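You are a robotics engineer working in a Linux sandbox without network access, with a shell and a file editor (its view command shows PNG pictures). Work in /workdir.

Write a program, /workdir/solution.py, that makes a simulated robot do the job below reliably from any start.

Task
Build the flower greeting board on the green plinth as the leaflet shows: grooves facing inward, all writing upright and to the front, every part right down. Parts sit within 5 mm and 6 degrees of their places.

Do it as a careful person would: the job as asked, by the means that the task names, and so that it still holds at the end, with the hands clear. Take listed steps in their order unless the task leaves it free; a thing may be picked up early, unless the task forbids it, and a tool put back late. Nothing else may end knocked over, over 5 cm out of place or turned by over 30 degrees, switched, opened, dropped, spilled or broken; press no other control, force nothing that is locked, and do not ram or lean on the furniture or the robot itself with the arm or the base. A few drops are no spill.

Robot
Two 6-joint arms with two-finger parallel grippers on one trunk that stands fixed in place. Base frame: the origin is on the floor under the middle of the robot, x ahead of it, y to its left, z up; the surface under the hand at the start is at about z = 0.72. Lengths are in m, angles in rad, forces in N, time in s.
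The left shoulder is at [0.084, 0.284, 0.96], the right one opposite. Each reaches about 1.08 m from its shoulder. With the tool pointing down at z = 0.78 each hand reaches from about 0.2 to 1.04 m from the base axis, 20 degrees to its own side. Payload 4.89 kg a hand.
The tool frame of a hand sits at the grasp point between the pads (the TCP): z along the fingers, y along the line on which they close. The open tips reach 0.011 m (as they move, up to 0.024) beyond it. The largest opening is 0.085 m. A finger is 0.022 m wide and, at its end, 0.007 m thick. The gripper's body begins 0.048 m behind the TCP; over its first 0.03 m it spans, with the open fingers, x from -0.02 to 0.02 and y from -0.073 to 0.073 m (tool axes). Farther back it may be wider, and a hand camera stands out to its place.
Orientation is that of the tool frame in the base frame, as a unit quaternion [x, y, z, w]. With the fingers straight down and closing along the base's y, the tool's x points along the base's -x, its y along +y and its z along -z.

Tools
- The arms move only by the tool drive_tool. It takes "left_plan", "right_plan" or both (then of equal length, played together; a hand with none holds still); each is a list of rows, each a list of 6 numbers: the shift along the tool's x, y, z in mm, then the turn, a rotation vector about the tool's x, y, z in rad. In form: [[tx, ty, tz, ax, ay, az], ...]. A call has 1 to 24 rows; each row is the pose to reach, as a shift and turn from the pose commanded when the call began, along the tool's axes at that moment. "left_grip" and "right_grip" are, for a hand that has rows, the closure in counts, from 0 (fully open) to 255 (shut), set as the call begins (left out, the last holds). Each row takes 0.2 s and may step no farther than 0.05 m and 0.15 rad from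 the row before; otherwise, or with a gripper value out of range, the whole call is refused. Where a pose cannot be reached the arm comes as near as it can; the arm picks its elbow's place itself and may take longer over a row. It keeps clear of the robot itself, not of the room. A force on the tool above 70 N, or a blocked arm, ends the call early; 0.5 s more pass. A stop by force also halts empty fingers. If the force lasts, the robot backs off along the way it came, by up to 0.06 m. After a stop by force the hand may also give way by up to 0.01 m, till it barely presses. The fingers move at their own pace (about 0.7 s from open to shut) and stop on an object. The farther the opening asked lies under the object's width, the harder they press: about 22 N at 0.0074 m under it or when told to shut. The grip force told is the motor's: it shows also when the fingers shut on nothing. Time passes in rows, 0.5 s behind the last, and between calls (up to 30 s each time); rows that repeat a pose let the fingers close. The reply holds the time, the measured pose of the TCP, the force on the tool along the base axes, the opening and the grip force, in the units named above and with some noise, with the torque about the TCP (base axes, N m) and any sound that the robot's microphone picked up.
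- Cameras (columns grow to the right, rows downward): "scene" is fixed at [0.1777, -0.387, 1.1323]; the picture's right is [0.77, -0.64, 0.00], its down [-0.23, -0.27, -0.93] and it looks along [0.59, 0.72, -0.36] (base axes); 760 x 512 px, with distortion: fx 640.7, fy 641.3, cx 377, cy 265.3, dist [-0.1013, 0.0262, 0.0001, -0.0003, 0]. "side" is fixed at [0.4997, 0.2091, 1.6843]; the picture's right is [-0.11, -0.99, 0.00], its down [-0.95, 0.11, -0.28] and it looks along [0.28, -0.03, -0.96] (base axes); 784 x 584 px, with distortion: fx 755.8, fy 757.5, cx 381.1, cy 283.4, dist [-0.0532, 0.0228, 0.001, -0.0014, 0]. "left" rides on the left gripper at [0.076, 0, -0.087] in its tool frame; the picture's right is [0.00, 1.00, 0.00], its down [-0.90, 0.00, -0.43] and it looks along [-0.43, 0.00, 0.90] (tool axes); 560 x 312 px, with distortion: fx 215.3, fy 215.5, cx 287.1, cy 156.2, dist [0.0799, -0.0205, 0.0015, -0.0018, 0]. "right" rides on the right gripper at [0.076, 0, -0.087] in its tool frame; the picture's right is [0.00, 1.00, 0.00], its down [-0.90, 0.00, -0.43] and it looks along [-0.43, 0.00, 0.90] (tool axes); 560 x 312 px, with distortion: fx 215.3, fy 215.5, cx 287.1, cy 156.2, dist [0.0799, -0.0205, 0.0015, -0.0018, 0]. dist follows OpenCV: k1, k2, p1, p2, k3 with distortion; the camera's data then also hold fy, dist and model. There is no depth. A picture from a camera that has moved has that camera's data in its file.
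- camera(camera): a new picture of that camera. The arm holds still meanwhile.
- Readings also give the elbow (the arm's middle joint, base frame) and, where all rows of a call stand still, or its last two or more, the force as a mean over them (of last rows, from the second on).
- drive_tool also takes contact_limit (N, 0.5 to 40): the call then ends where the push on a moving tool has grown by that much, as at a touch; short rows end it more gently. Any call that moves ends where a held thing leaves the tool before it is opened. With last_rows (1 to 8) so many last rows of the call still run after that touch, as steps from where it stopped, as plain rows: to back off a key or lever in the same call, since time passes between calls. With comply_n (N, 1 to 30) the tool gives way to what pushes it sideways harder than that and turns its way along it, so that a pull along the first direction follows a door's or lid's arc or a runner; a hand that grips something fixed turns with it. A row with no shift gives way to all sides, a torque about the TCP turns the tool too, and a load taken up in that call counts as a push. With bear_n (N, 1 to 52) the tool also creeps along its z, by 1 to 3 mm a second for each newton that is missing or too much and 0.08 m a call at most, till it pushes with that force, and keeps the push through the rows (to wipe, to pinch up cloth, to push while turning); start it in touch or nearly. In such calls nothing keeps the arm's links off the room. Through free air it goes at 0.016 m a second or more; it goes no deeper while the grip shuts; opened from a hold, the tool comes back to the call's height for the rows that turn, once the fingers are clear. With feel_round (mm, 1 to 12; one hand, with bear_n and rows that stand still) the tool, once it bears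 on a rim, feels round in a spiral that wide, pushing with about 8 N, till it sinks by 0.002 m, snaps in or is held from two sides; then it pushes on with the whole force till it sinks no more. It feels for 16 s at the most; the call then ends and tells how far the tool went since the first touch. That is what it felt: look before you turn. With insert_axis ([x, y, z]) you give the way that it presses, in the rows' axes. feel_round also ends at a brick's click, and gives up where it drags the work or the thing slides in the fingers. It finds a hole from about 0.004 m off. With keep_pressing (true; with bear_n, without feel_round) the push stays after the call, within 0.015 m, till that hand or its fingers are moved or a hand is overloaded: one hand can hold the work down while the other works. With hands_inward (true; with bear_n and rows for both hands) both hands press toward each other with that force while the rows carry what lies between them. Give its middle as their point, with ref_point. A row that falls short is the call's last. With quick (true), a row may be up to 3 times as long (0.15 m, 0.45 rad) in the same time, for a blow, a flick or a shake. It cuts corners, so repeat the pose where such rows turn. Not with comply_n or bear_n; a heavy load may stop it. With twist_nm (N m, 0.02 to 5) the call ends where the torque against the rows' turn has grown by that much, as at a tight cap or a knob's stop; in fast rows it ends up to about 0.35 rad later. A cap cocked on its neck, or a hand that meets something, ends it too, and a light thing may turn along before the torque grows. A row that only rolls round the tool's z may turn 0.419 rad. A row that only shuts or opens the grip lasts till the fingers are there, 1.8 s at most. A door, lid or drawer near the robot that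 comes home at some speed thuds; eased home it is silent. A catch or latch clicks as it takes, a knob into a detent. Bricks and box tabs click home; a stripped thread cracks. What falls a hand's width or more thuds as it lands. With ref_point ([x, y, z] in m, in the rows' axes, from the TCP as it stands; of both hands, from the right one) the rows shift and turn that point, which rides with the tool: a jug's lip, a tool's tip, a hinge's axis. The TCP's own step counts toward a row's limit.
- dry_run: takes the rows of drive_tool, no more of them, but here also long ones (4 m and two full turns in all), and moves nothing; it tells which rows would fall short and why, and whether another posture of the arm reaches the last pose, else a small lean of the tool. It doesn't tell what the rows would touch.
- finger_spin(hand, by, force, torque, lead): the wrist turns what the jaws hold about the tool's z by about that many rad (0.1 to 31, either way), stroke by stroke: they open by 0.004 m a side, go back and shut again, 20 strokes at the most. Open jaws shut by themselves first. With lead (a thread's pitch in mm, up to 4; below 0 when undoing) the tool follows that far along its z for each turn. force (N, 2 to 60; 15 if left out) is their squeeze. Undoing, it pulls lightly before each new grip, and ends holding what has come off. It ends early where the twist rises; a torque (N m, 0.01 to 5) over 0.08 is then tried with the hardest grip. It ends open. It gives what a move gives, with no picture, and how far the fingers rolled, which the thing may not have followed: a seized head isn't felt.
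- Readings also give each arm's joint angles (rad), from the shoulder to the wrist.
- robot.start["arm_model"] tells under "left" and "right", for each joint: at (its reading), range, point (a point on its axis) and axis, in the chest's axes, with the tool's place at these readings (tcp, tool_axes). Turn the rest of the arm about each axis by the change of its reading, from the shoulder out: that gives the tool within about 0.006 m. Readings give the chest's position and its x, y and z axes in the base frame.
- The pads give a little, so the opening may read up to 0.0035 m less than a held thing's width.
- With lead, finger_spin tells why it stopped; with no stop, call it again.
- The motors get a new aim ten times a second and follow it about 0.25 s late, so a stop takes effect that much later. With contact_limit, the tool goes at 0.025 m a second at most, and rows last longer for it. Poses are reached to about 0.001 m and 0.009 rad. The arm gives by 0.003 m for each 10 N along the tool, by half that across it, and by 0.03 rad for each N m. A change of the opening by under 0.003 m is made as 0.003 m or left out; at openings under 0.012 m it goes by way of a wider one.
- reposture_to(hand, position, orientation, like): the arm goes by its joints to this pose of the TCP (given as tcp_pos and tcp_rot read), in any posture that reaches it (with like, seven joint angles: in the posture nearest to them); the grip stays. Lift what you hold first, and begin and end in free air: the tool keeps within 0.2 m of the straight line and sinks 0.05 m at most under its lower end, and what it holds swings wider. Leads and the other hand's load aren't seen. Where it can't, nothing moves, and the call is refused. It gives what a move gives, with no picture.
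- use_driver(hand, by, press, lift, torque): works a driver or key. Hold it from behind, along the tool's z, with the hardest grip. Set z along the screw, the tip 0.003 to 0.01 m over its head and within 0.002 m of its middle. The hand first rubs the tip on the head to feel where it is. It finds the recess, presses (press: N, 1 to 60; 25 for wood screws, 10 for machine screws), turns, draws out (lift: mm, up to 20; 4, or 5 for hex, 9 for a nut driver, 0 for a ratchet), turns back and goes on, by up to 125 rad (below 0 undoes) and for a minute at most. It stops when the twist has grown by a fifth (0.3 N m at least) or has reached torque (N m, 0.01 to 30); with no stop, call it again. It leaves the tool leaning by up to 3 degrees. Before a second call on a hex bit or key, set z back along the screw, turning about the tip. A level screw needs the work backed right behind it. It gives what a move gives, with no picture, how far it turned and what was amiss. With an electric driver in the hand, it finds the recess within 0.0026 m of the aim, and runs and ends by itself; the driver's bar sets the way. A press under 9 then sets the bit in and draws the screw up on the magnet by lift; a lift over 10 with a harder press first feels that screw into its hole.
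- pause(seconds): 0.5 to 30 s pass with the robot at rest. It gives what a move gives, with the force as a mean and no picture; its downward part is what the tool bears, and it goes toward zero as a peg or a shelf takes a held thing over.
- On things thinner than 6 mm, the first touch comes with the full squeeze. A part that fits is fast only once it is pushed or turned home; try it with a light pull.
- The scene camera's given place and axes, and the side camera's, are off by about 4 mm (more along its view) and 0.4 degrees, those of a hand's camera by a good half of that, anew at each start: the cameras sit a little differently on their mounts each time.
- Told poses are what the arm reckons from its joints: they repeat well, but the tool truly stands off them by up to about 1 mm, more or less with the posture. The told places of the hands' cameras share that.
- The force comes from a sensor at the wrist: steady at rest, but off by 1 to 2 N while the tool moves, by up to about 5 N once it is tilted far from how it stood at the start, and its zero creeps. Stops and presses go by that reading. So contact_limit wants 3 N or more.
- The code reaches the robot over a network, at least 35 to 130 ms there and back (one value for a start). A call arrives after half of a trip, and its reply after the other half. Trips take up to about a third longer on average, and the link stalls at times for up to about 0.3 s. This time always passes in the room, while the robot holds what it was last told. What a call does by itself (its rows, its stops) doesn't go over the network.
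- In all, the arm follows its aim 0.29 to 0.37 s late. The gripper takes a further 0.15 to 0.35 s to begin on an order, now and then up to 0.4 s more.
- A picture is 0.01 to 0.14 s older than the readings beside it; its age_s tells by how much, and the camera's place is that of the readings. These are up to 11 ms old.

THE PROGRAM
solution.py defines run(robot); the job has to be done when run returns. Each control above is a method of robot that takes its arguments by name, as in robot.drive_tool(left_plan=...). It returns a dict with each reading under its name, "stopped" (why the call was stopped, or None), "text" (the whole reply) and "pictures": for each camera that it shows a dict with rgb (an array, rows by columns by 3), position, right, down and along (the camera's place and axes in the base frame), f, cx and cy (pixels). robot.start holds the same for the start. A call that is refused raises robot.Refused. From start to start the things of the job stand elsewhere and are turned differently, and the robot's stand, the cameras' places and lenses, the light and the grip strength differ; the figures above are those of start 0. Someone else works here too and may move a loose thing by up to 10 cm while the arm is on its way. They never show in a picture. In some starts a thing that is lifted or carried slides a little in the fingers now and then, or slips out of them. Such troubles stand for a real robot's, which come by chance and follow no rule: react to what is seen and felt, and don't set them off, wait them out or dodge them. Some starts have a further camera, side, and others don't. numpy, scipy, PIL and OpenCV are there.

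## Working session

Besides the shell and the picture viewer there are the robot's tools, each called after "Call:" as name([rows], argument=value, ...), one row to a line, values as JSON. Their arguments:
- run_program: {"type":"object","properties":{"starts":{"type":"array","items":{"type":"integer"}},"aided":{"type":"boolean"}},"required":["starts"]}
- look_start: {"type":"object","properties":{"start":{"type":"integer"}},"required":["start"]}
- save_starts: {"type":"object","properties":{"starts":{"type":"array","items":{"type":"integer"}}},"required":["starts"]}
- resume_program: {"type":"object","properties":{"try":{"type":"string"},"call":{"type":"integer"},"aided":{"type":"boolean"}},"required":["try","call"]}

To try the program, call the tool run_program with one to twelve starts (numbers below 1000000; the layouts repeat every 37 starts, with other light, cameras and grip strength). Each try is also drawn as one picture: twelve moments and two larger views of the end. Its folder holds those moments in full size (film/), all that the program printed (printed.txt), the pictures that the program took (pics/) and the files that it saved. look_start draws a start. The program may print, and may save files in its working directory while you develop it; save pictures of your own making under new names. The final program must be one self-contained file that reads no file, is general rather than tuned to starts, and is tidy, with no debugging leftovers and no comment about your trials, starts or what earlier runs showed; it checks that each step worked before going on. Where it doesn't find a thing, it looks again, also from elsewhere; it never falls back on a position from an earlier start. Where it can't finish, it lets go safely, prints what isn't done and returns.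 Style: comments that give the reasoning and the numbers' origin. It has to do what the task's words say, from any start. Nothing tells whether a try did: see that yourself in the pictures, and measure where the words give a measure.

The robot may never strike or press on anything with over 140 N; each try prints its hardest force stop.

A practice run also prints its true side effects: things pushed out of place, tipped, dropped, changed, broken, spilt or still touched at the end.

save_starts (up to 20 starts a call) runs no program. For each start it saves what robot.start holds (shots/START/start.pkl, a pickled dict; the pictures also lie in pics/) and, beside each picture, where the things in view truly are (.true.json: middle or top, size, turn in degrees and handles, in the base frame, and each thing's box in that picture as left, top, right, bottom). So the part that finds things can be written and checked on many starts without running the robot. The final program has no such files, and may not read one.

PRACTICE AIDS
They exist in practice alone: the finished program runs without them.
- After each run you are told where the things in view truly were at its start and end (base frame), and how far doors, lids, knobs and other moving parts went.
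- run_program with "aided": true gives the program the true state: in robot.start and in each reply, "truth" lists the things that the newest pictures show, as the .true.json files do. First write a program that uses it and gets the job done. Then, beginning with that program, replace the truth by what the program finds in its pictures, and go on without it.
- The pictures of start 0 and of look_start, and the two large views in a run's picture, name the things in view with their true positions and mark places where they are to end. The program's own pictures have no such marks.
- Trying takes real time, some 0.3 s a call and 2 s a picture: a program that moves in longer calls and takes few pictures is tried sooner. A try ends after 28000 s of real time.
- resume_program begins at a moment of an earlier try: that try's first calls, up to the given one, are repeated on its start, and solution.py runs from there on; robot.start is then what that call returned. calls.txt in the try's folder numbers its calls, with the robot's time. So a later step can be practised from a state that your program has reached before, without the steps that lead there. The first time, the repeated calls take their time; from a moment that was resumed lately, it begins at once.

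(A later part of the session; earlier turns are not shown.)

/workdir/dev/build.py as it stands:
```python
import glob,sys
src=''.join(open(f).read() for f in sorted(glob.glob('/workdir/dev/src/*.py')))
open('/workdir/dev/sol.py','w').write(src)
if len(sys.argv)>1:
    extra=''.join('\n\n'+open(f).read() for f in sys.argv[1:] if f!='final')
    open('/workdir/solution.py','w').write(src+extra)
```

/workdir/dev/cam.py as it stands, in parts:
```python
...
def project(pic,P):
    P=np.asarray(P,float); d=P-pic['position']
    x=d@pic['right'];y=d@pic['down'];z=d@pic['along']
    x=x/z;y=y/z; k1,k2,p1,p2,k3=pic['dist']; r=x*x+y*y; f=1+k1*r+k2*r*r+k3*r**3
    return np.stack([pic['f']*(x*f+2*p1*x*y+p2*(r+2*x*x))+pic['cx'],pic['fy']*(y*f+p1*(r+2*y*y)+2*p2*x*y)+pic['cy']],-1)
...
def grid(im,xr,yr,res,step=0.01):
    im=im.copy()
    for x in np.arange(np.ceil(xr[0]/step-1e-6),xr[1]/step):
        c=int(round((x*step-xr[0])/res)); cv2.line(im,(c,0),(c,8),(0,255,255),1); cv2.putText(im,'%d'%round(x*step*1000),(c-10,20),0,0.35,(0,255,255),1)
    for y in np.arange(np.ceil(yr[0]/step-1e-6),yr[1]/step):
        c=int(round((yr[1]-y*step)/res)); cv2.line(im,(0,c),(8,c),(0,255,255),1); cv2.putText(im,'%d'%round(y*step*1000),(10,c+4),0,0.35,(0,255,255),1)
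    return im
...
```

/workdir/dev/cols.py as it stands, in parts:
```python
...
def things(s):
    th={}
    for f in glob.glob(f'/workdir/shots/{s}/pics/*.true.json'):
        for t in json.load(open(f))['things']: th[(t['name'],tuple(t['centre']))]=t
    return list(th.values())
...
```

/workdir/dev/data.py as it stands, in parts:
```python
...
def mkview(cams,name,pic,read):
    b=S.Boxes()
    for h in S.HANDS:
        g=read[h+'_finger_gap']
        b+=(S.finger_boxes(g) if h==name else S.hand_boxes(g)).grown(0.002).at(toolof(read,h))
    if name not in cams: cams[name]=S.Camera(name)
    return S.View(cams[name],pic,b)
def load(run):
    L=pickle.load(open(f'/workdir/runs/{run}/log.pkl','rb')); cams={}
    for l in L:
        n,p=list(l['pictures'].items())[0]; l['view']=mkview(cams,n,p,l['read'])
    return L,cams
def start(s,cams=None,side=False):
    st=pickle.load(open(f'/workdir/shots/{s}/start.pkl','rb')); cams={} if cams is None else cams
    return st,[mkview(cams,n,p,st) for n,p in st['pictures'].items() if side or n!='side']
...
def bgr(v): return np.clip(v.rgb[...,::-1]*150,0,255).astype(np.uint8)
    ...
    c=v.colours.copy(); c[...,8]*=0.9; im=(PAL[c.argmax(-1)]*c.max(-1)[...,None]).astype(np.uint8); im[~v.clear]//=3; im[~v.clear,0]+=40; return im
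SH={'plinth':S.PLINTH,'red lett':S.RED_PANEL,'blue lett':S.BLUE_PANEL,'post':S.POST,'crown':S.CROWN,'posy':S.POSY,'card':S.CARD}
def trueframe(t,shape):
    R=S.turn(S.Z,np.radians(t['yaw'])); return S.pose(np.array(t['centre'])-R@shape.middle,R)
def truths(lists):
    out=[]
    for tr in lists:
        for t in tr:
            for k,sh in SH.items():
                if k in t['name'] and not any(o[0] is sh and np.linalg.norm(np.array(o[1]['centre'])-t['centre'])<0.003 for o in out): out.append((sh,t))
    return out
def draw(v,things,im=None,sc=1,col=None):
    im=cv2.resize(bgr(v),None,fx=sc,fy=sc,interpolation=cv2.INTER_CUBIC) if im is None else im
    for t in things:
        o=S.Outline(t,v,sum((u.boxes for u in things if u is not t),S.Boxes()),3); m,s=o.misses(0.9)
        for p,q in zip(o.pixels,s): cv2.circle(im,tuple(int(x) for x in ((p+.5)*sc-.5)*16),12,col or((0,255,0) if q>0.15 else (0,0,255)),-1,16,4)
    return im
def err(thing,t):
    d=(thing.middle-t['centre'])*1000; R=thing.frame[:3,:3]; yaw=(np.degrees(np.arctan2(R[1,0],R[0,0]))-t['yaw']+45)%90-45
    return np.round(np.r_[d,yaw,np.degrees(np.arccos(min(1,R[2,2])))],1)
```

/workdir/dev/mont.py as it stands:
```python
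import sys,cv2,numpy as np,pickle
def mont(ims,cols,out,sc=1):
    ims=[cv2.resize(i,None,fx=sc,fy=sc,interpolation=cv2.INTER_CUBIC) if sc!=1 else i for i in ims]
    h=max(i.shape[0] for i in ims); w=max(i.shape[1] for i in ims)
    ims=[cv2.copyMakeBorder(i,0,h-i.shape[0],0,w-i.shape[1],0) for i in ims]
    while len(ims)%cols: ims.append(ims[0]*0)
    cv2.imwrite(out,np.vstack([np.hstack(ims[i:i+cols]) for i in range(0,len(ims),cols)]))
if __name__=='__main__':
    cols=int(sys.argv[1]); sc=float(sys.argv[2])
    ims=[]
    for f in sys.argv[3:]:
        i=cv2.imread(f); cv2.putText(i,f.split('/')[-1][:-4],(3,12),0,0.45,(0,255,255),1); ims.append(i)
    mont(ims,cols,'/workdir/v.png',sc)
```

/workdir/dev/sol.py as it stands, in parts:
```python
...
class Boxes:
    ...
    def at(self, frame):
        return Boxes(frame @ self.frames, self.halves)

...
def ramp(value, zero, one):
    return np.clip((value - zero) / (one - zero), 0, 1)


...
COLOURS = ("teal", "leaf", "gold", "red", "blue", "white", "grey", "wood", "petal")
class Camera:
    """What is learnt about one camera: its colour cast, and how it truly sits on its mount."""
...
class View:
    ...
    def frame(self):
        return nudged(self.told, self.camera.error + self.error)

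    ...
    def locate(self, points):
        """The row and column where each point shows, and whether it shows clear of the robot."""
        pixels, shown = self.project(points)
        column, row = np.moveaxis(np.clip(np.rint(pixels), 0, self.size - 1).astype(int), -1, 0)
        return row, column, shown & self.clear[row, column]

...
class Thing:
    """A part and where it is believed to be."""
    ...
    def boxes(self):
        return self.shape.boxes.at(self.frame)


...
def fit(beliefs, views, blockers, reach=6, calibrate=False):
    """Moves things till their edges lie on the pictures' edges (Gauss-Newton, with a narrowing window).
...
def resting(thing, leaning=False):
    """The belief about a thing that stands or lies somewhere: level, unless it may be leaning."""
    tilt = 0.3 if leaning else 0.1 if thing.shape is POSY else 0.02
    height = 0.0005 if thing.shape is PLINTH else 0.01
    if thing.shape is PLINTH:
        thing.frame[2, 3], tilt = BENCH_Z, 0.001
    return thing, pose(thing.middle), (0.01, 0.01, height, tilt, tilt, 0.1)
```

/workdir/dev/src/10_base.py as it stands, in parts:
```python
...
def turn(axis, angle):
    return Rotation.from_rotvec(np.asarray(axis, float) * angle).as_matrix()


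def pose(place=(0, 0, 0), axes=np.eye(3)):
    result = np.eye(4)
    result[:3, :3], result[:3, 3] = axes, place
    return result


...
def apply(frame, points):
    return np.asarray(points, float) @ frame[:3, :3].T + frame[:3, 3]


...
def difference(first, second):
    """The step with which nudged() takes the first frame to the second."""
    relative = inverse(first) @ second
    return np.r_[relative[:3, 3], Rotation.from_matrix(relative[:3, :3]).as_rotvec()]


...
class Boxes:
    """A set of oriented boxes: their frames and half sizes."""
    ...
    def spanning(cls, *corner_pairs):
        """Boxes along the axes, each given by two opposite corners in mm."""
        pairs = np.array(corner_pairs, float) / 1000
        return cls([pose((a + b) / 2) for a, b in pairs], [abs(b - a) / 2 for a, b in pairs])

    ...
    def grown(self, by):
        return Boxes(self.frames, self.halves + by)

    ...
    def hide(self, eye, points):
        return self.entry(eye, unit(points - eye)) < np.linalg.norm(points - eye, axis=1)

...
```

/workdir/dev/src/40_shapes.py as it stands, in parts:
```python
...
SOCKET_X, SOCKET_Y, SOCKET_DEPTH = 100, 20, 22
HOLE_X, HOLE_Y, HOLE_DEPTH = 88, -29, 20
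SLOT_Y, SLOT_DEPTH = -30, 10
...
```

View /workdir/v.png

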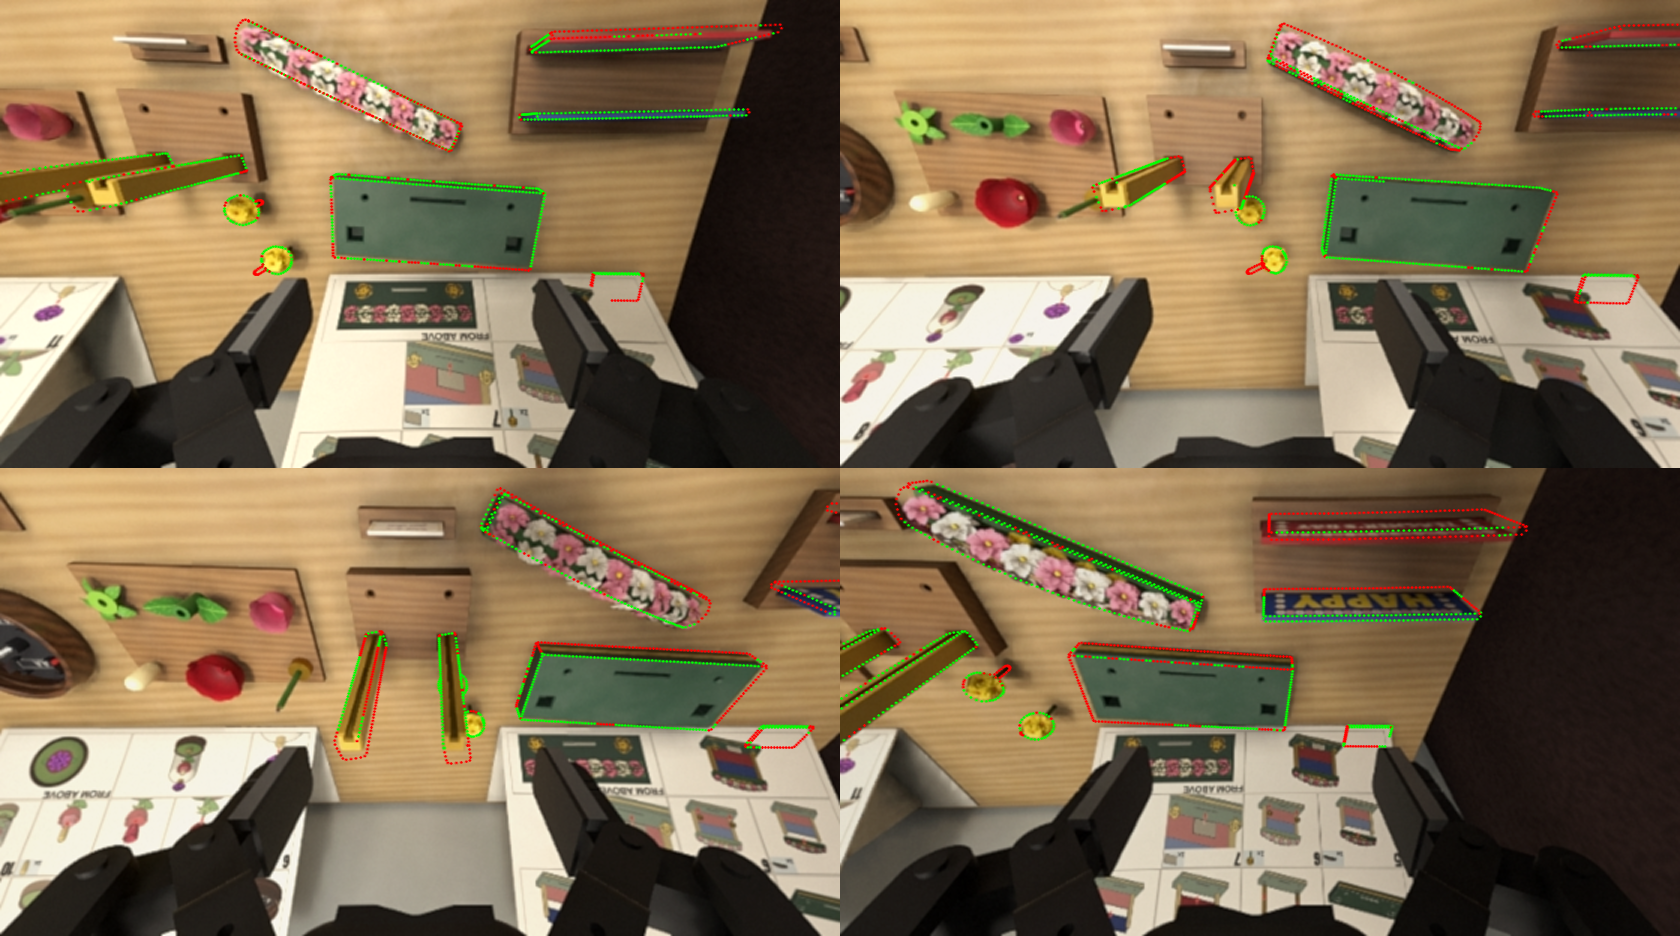

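```bash
cd /workdir/dev && cat > t_cal.py <<'EOF'
from data import *
np.set_printoptions(suppress=True,linewidth=150,precision=2)
L=pickle.load(open('/workdir/runs/004_start0/log.pkl','rb'))
print(L[0].keys())
cams={}
def rd(l):
    if 'read' in l: return l['read']
    p=l['pictures']['left']; 
    return dict(left_tcp_pos=l['cmd'][0],left_tcp_rot=Rot.from_matrix(l['cmd'][1]).as_quat(),left_finger_gap=.085,right_tcp_pos=[0,-1,2],right_tcp_rot=[0,1,0,0],right_finger_gap=.085)
views=[mkview(cams,'left',l['pictures']['left'],rd(l)) for l in L[:8]]
T=truths([l['truth'] for l in L[:8]]); t=[t for sh,t in T if sh is S.PLINTH][0]
others=[S.Thing(sh,trueframe(q,sh)) for sh,q in T if sh is not S.PLINTH]
bl=sum((o.boxes.grown(.003) for o in others),S.Boxes())
th=S.Thing(S.PLINTH,trueframe(t,S.PLINTH))
for k in range(2):
    S.fit([S.resting(th)],views,bl,reach=10 if k==0 else 3,calibrate=True); c=cams['left']; print(err(th,t),c.error*1000,np.sqrt(np.diag(np.linalg.inv(c.information)))*1000,th.match,th.seen,th.doubt*1000)
for v in views:
    u=S.Thing(S.PLINTH,th.frame.copy()); S.fit([S.resting(u)],[v],bl,reach=3); print(S.difference(th.frame,u.frame)*1000,round(u.match,2))
pickle.dump(c.error,open('cal0.pkl','wb'))
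mont([draw(v,[th]+others[:0],sc=1.5) for v in views[:6]],2,'/workdir/v1.png')
def rect(v,F,xs,ys,z):
    X,Y=np.meshgrid(xs,ys); P=S.apply(F,np.stack([X,Y,0*X+z],-1)); uv,ok=v.project(P); uv=uv.astype(np.float32)
    ok=v.locate(P)[2]&~bl.hide(v.frame[:3,3],P.reshape(-1,3)).reshape(X.shape)
    return cv2.remap(v.rgb,uv[...,0],uv[...,1],cv2.INTER_CUBIC),ok
xs=np.arange(-.13,.13,.0002); ys=np.arange(.056,-.056,-.0002)
acc=0;w=0
for v in views:
    im,ok=rect(v,th.frame,xs,ys,.028); acc=acc+im*ok[...,None]; w=w+ok[...,None]
im=np.clip(acc/np.maximum(w,1)*300,0,255).astype(np.uint8)[...,::-1].copy()
from cam import grid
cv2.imwrite('/workdir/v.png',grid(im,(-.13,.13),(-.056,.056),.0002))
g=(acc/np.maximum(w,1))[...,1]
def edges(prof,co):
    d=np.abs(np.gradient(cv2.GaussianBlur(prof[None].astype(np.float32),(0,0),1.5)[0])); return [round(co[i]*1000,1) for i in range(1,len(d)-1) if d[i]>d[i-1] and d[i]>=d[i+1] and d[i]>0.006]
iy=lambda y:int((.056-y)/.0002); ix=lambda x:int((x+.13)/.0002)
print('x at y=20',edges(g[iy(.024):iy(.016)].mean(0),xs)); print('x at y=-29',edges(g[iy(-.0285):iy(-.0305)].mean(0),xs))
for x in (-.1,.1,-.088,.088,0): print('y at x',x,edges(g[:,ix(x-.0015):ix(x+.0015)].mean(1),ys))
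EOF
python t_cal.py
```

```text
dict_keys(['stopped', 'text', 'taken', 'truth', 'pictures', 'tag', 'cmd', 'read'])
[-0.3  0.5 -0.1 -0.1  0. ] [ 0.21 -0.06 -6.44 -2.47  2.64  0.03] [0.93 0.82 0.5  2.14 2.58 3.62] 0.8877230679852814 1135.0780406002664 [0.41 0.42 0.45 0.95 0.97 3.86]
[-0.3  0.5 -0.1 -0.1  0. ] [-0.   -0.18 -6.46 -2.83  3.29 -0.2 ] [0.75 0.63 0.36 1.66 2.13 3.25] 0.8864933309241615 1135.758918387799 [0.34 0.36 0.36 0.94 0.96 3.5 ]
[-0.01 -0.03 -0.06 -0.07  0.02 -0.92] 0.62
[-0.01  0.09  0.11  0.01 -0.08 -0.16] 0.92
[-0.29  0.09  0.07  0.03 -0.03  0.33] 0.9
[0.15 0.06 0.18 0.03 0.03 0.78] 0.88
[ 0.24 -0.1   0.17  0.    0.04 -1.18] 0.87
[-0.16 -0.16  0.02  0.   -0.09  1.96] 0.91
[-0.12  0.05 -0.07  0.04 -0.02 -0.52] 0.78
[ 0.14 -0.03 -0.03 -0.02  0.01 -0.3 ] 0.95
x at y=20 [np.float64(-124.8), np.float64(-108.2), np.float64(-89.2), np.float64(89.0), np.float64(99.6), np.float64(101.8), np.float64(108.6), np.float64(111.2), np.float64(125.0)]
x at y=-29 [np.float64(-125.0), np.float64(-92.4), np.float64(-90.0), np.float64(-84.2), np.float64(-33.2), np.float64(30.4), np.float64(33.8), np.float64(84.0), np.float64(93.0), np.float64(125.2)]
y at x -0.1 [np.float64(50.4), np.float64(28.8), np.float64(9.4), np.float64(-50.2), np.float64(-53.2)]
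y at x 0.1 [np.float64(50.4), np.float64(29.0), np.float64(25.2), np.float64(9.2), np.float64(-50.2)]
y at x -0.088 [np.float64(50.4), np.float64(-25.2), np.float64(-32.6), np.float64(-50.8), np.float64(-53.8)]
y at x 0.088 [np.float64(50.4), np.float64(-23.8), np.float64(-24.8), np.float64(-32.8), np.float64(-50.0)]
y at x 0 [np.float64(50.4), np.float64(-27.0), np.float64(-30.2), np.float64(-33.2), np.float64(-48.4)]
```

View /workdir/v.png

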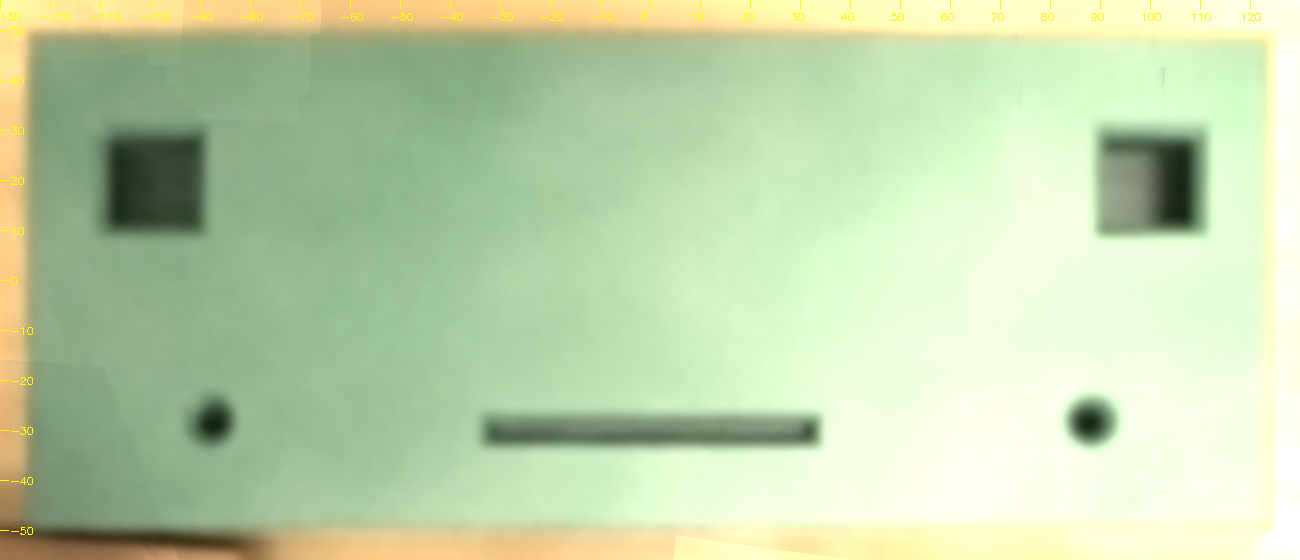

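```bash
cd /workdir/dev && sed -i 's/HOLE_X, HOLE_Y, HOLE_DEPTH = 88, -29, 20/HOLE_X, HOLE_Y, HOLE_DEPTH = 88, -28, 20/' src/40_shapes.py && python build.py && cat >> data.py <<'EOF'
def load0(run):
    L=pickle.load(open(f'/workdir/runs/{run}/log.pkl','rb')); cams={'left':S.Camera('left')}; cams['left'].error=pickle.load(open('/workdir/dev/cal0.pkl','rb')); cams['left'].information*=30
    for l in L:
        n,p=list(l['pictures'].items())[0]
        r=l.get('read') or dict(left_tcp_pos=l['cmd'][0],left_tcp_rot=Rot.from_matrix(l['cmd'][1]).as_quat(),left_finger_gap=.085,right_tcp_pos=[0,-1,2],right_tcp_rot=[0,1,0,0],right_finger_gap=.085)
        l['view']=mkview(cams,n,p,r)
    return L,cams
def rectv(v,F,xs,ys,z=0):
    X,Y=np.meshgrid(xs,ys); P=S.apply(F,np.stack([X,Y,0*X+z],-1)); uv,ok=v.project(P); uv=uv.astype(np.float32)
    return cv2.remap(bgr(v),uv[...,0],uv[...,1],cv2.INTER_CUBIC)
def wire(v,boxes,im,sc,col=(0,255,255)):
    import itertools
    for f,h in zip(boxes.frames,boxes.halves):
        for ax in range(3):
            for a,b in itertools.product((-1,1),repeat=2):
                p=np.zeros((12,3)); p[:,ax]=np.linspace(-1,1,12); p[:,(ax+1)%3]=a; p[:,(ax+2)%3]=b
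                uv,ok=v.project(S.apply(f,p*h))
                for i in range(11):
                    if ok[i] and ok[i+1]: cv2.line(im,tuple(int(x) for x in((uv[i]+.5)*sc-.5)*16),tuple(int(x) for x in((uv[i+1]+.5)*sc-.5)*16),col,1,16,4)
    return im
EOF
python - <<'EOF'
from data import *
L3,c=load0('003_start0'); L5,c=load0('005_start0')
B=S.pose([0.618,0.405,0.72],np.eye(3))
fx=S.Boxes.spanning([(-22,-110,0),(86,110,20)],[(30,-525,0),(140,-395,26)],[(-16,-502,0),(20,-418,15)]).at(B)
ims=[]
for v in (L3[10]['view'],L3[7]['view'],L3[9]['view'],L5[31]['view'],L5[21]['view'],L5[36]['view']):
    ims.append(wire(v,fx,cv2.resize(bgr(v),None,fx=1.5,fy=1.5,interpolation=cv2.INTER_CUBIC),1.5)[:330])
mont(ims,2,'/workdir/v.png')
EOF
```

```text
(no output)
```

View /workdir/v.png

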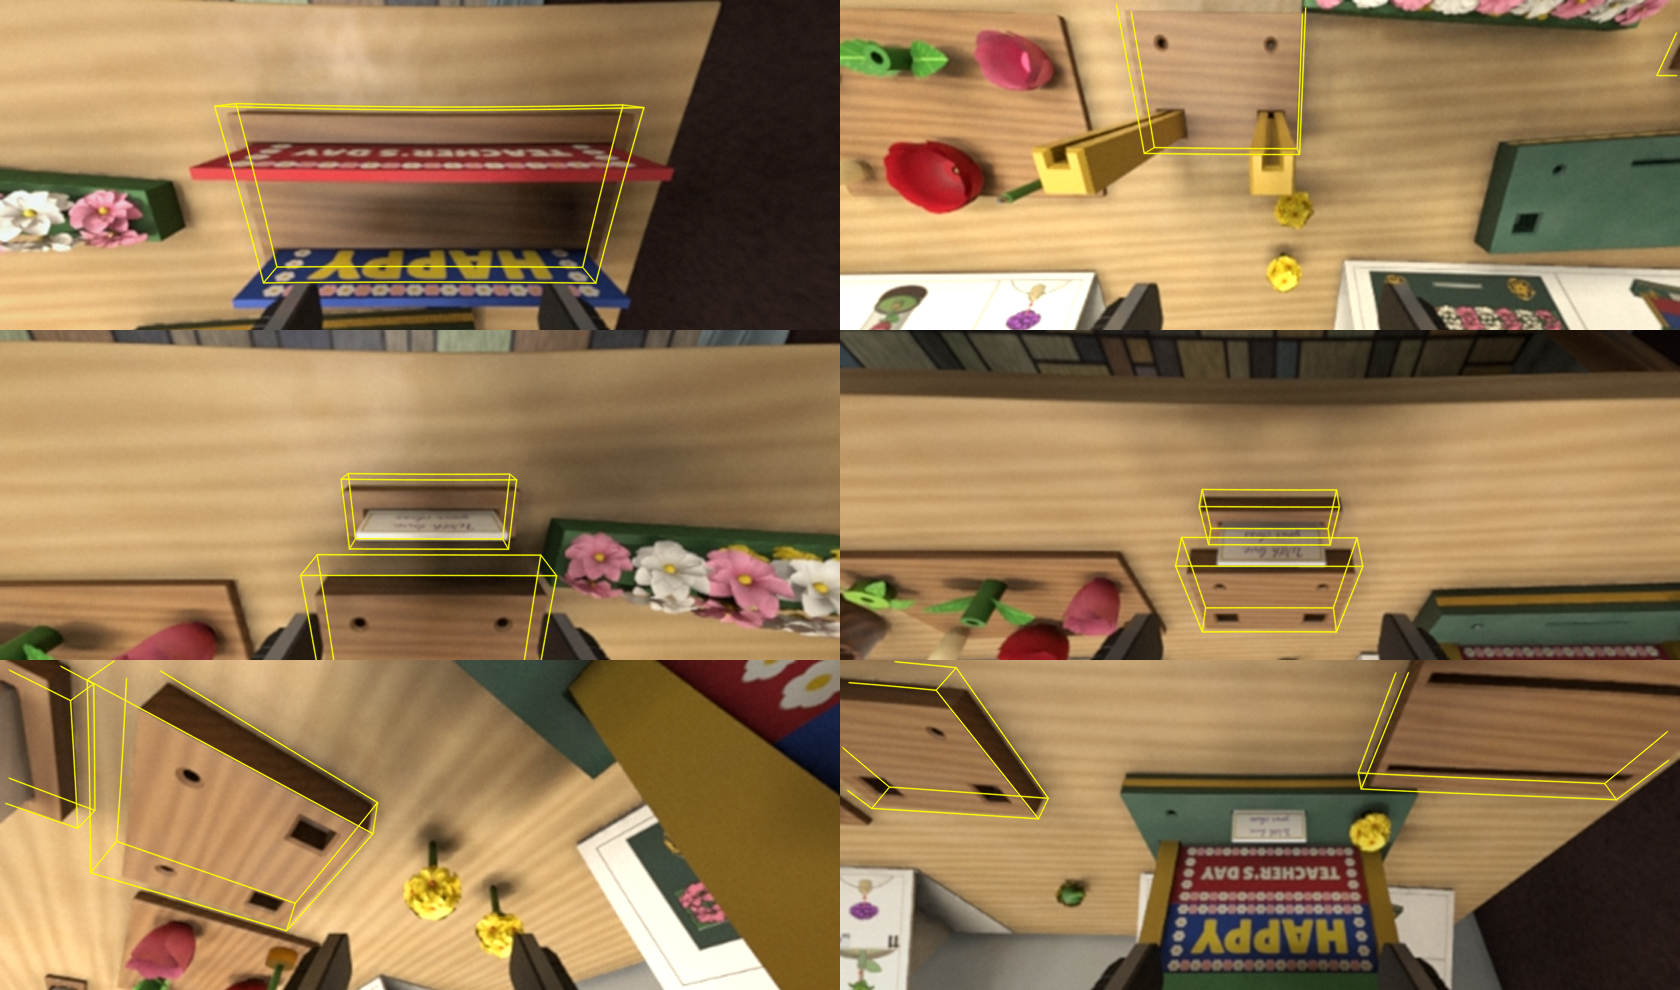

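```bash
cd /workdir/dev
cat > t_ortho.py <<'EOF'
from data import *
from cols import things
ims=[]
xs=np.arange(1.35,-0.1,-.008); ys=np.arange(1.0,-1.0,-.008)
Y,X=np.meshgrid(ys,xs); P=np.stack([X,Y,0*X+.72],-1)
for s in [0,1,2,3,5,6,7,8,9,10,11,13,15,17,19,22,23,25,28,29,30,32,33,35]:
    st,views=start(s); im=np.zeros(X.shape+(3,))
    for v in views:
        r,c,ok=v.locate(P); w=v.colours[r,c,S.COLOURS.index('wood')]*S.ramp(v.rgb[r,c,1],.45,.65)
        im[...,['scene','left','right'].index(v.camera.name)]=ok*(50+205*w)
    im=im.astype(np.uint8)
    red=[t for t in things(s) if 'red lett' in t['name']][0]; B=S.pose([*red['centre'][:2],0.72],S.turn(S.Z,np.radians(red['yaw']+90)))
    q=S.apply(B,[(-.068,-1.2,0),(-.068,.145,0),(.475,.145,0),(.475,-1.2,0)]); q=np.c_[(1-q[:,1])/.008,(1.35-q[:,0])/.008]
    cv2.polylines(im,[q.round().astype(np.int32)],False,(0,160,255),1); cv2.putText(im,str(s),(3,14),0,.5,(255,255,255)); ims.append(im)
mont(ims,6,'/workdir/v.png')
EOF
python t_ortho.py
```

```text
(no output)
```

View /workdir/v.png

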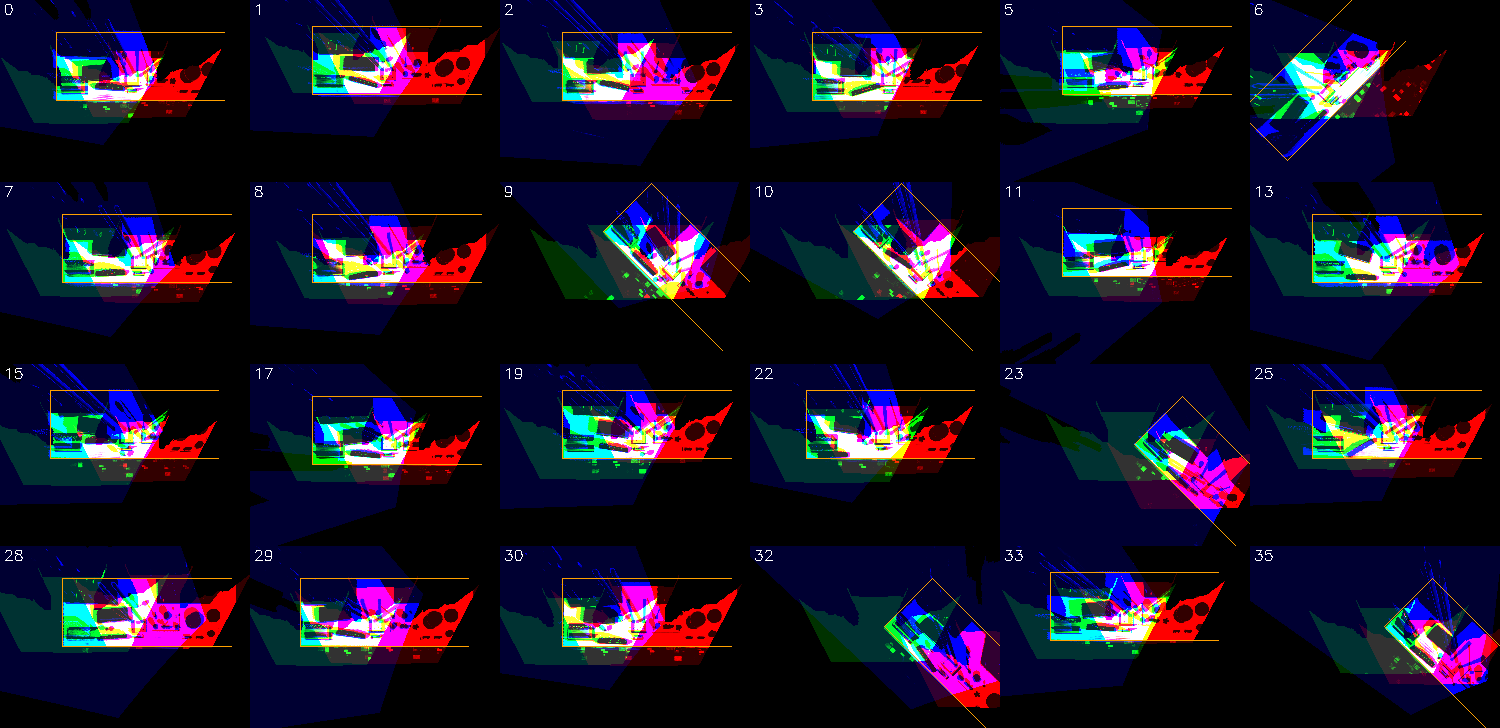

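```bash
cd /workdir/dev && python - <<'EOF'
from data import *
from cols import things
ims=[]
for s in (0,6,23,35):
    st,views=start(s,side=True)
    for t in things(s):
        if 'leaf' in t['name'] and 'sleeve' not in t['name']: print(s,t['name'],t['centre'],t['size'],t['yaw'],t['tilt'])
    bx=S.Boxes()
    for t in things(s):
        if 'leaf' in t['name'] and 'sleeve' not in t['name']:
            F=S.pose(t['centre'],S.turn(S.Z,np.radians(t['yaw'])))
            bx+=S.Boxes([S.pose((0,0,0),S.turn(S.X,-np.arctan2(193,265)))],[(.21,.001,.164)]).at(F)
    v=[v for v in views if v.camera.name=='scene'][0]
    ims.append(wire(v,bx,bgr(v),1))
mont(ims,2,'/workdir/v.png')
EOF
```

```text
6 flower board leaflet [0.544, 0.833, 0.853] [0.42, 0.193, 0.265] -48.0 0
```

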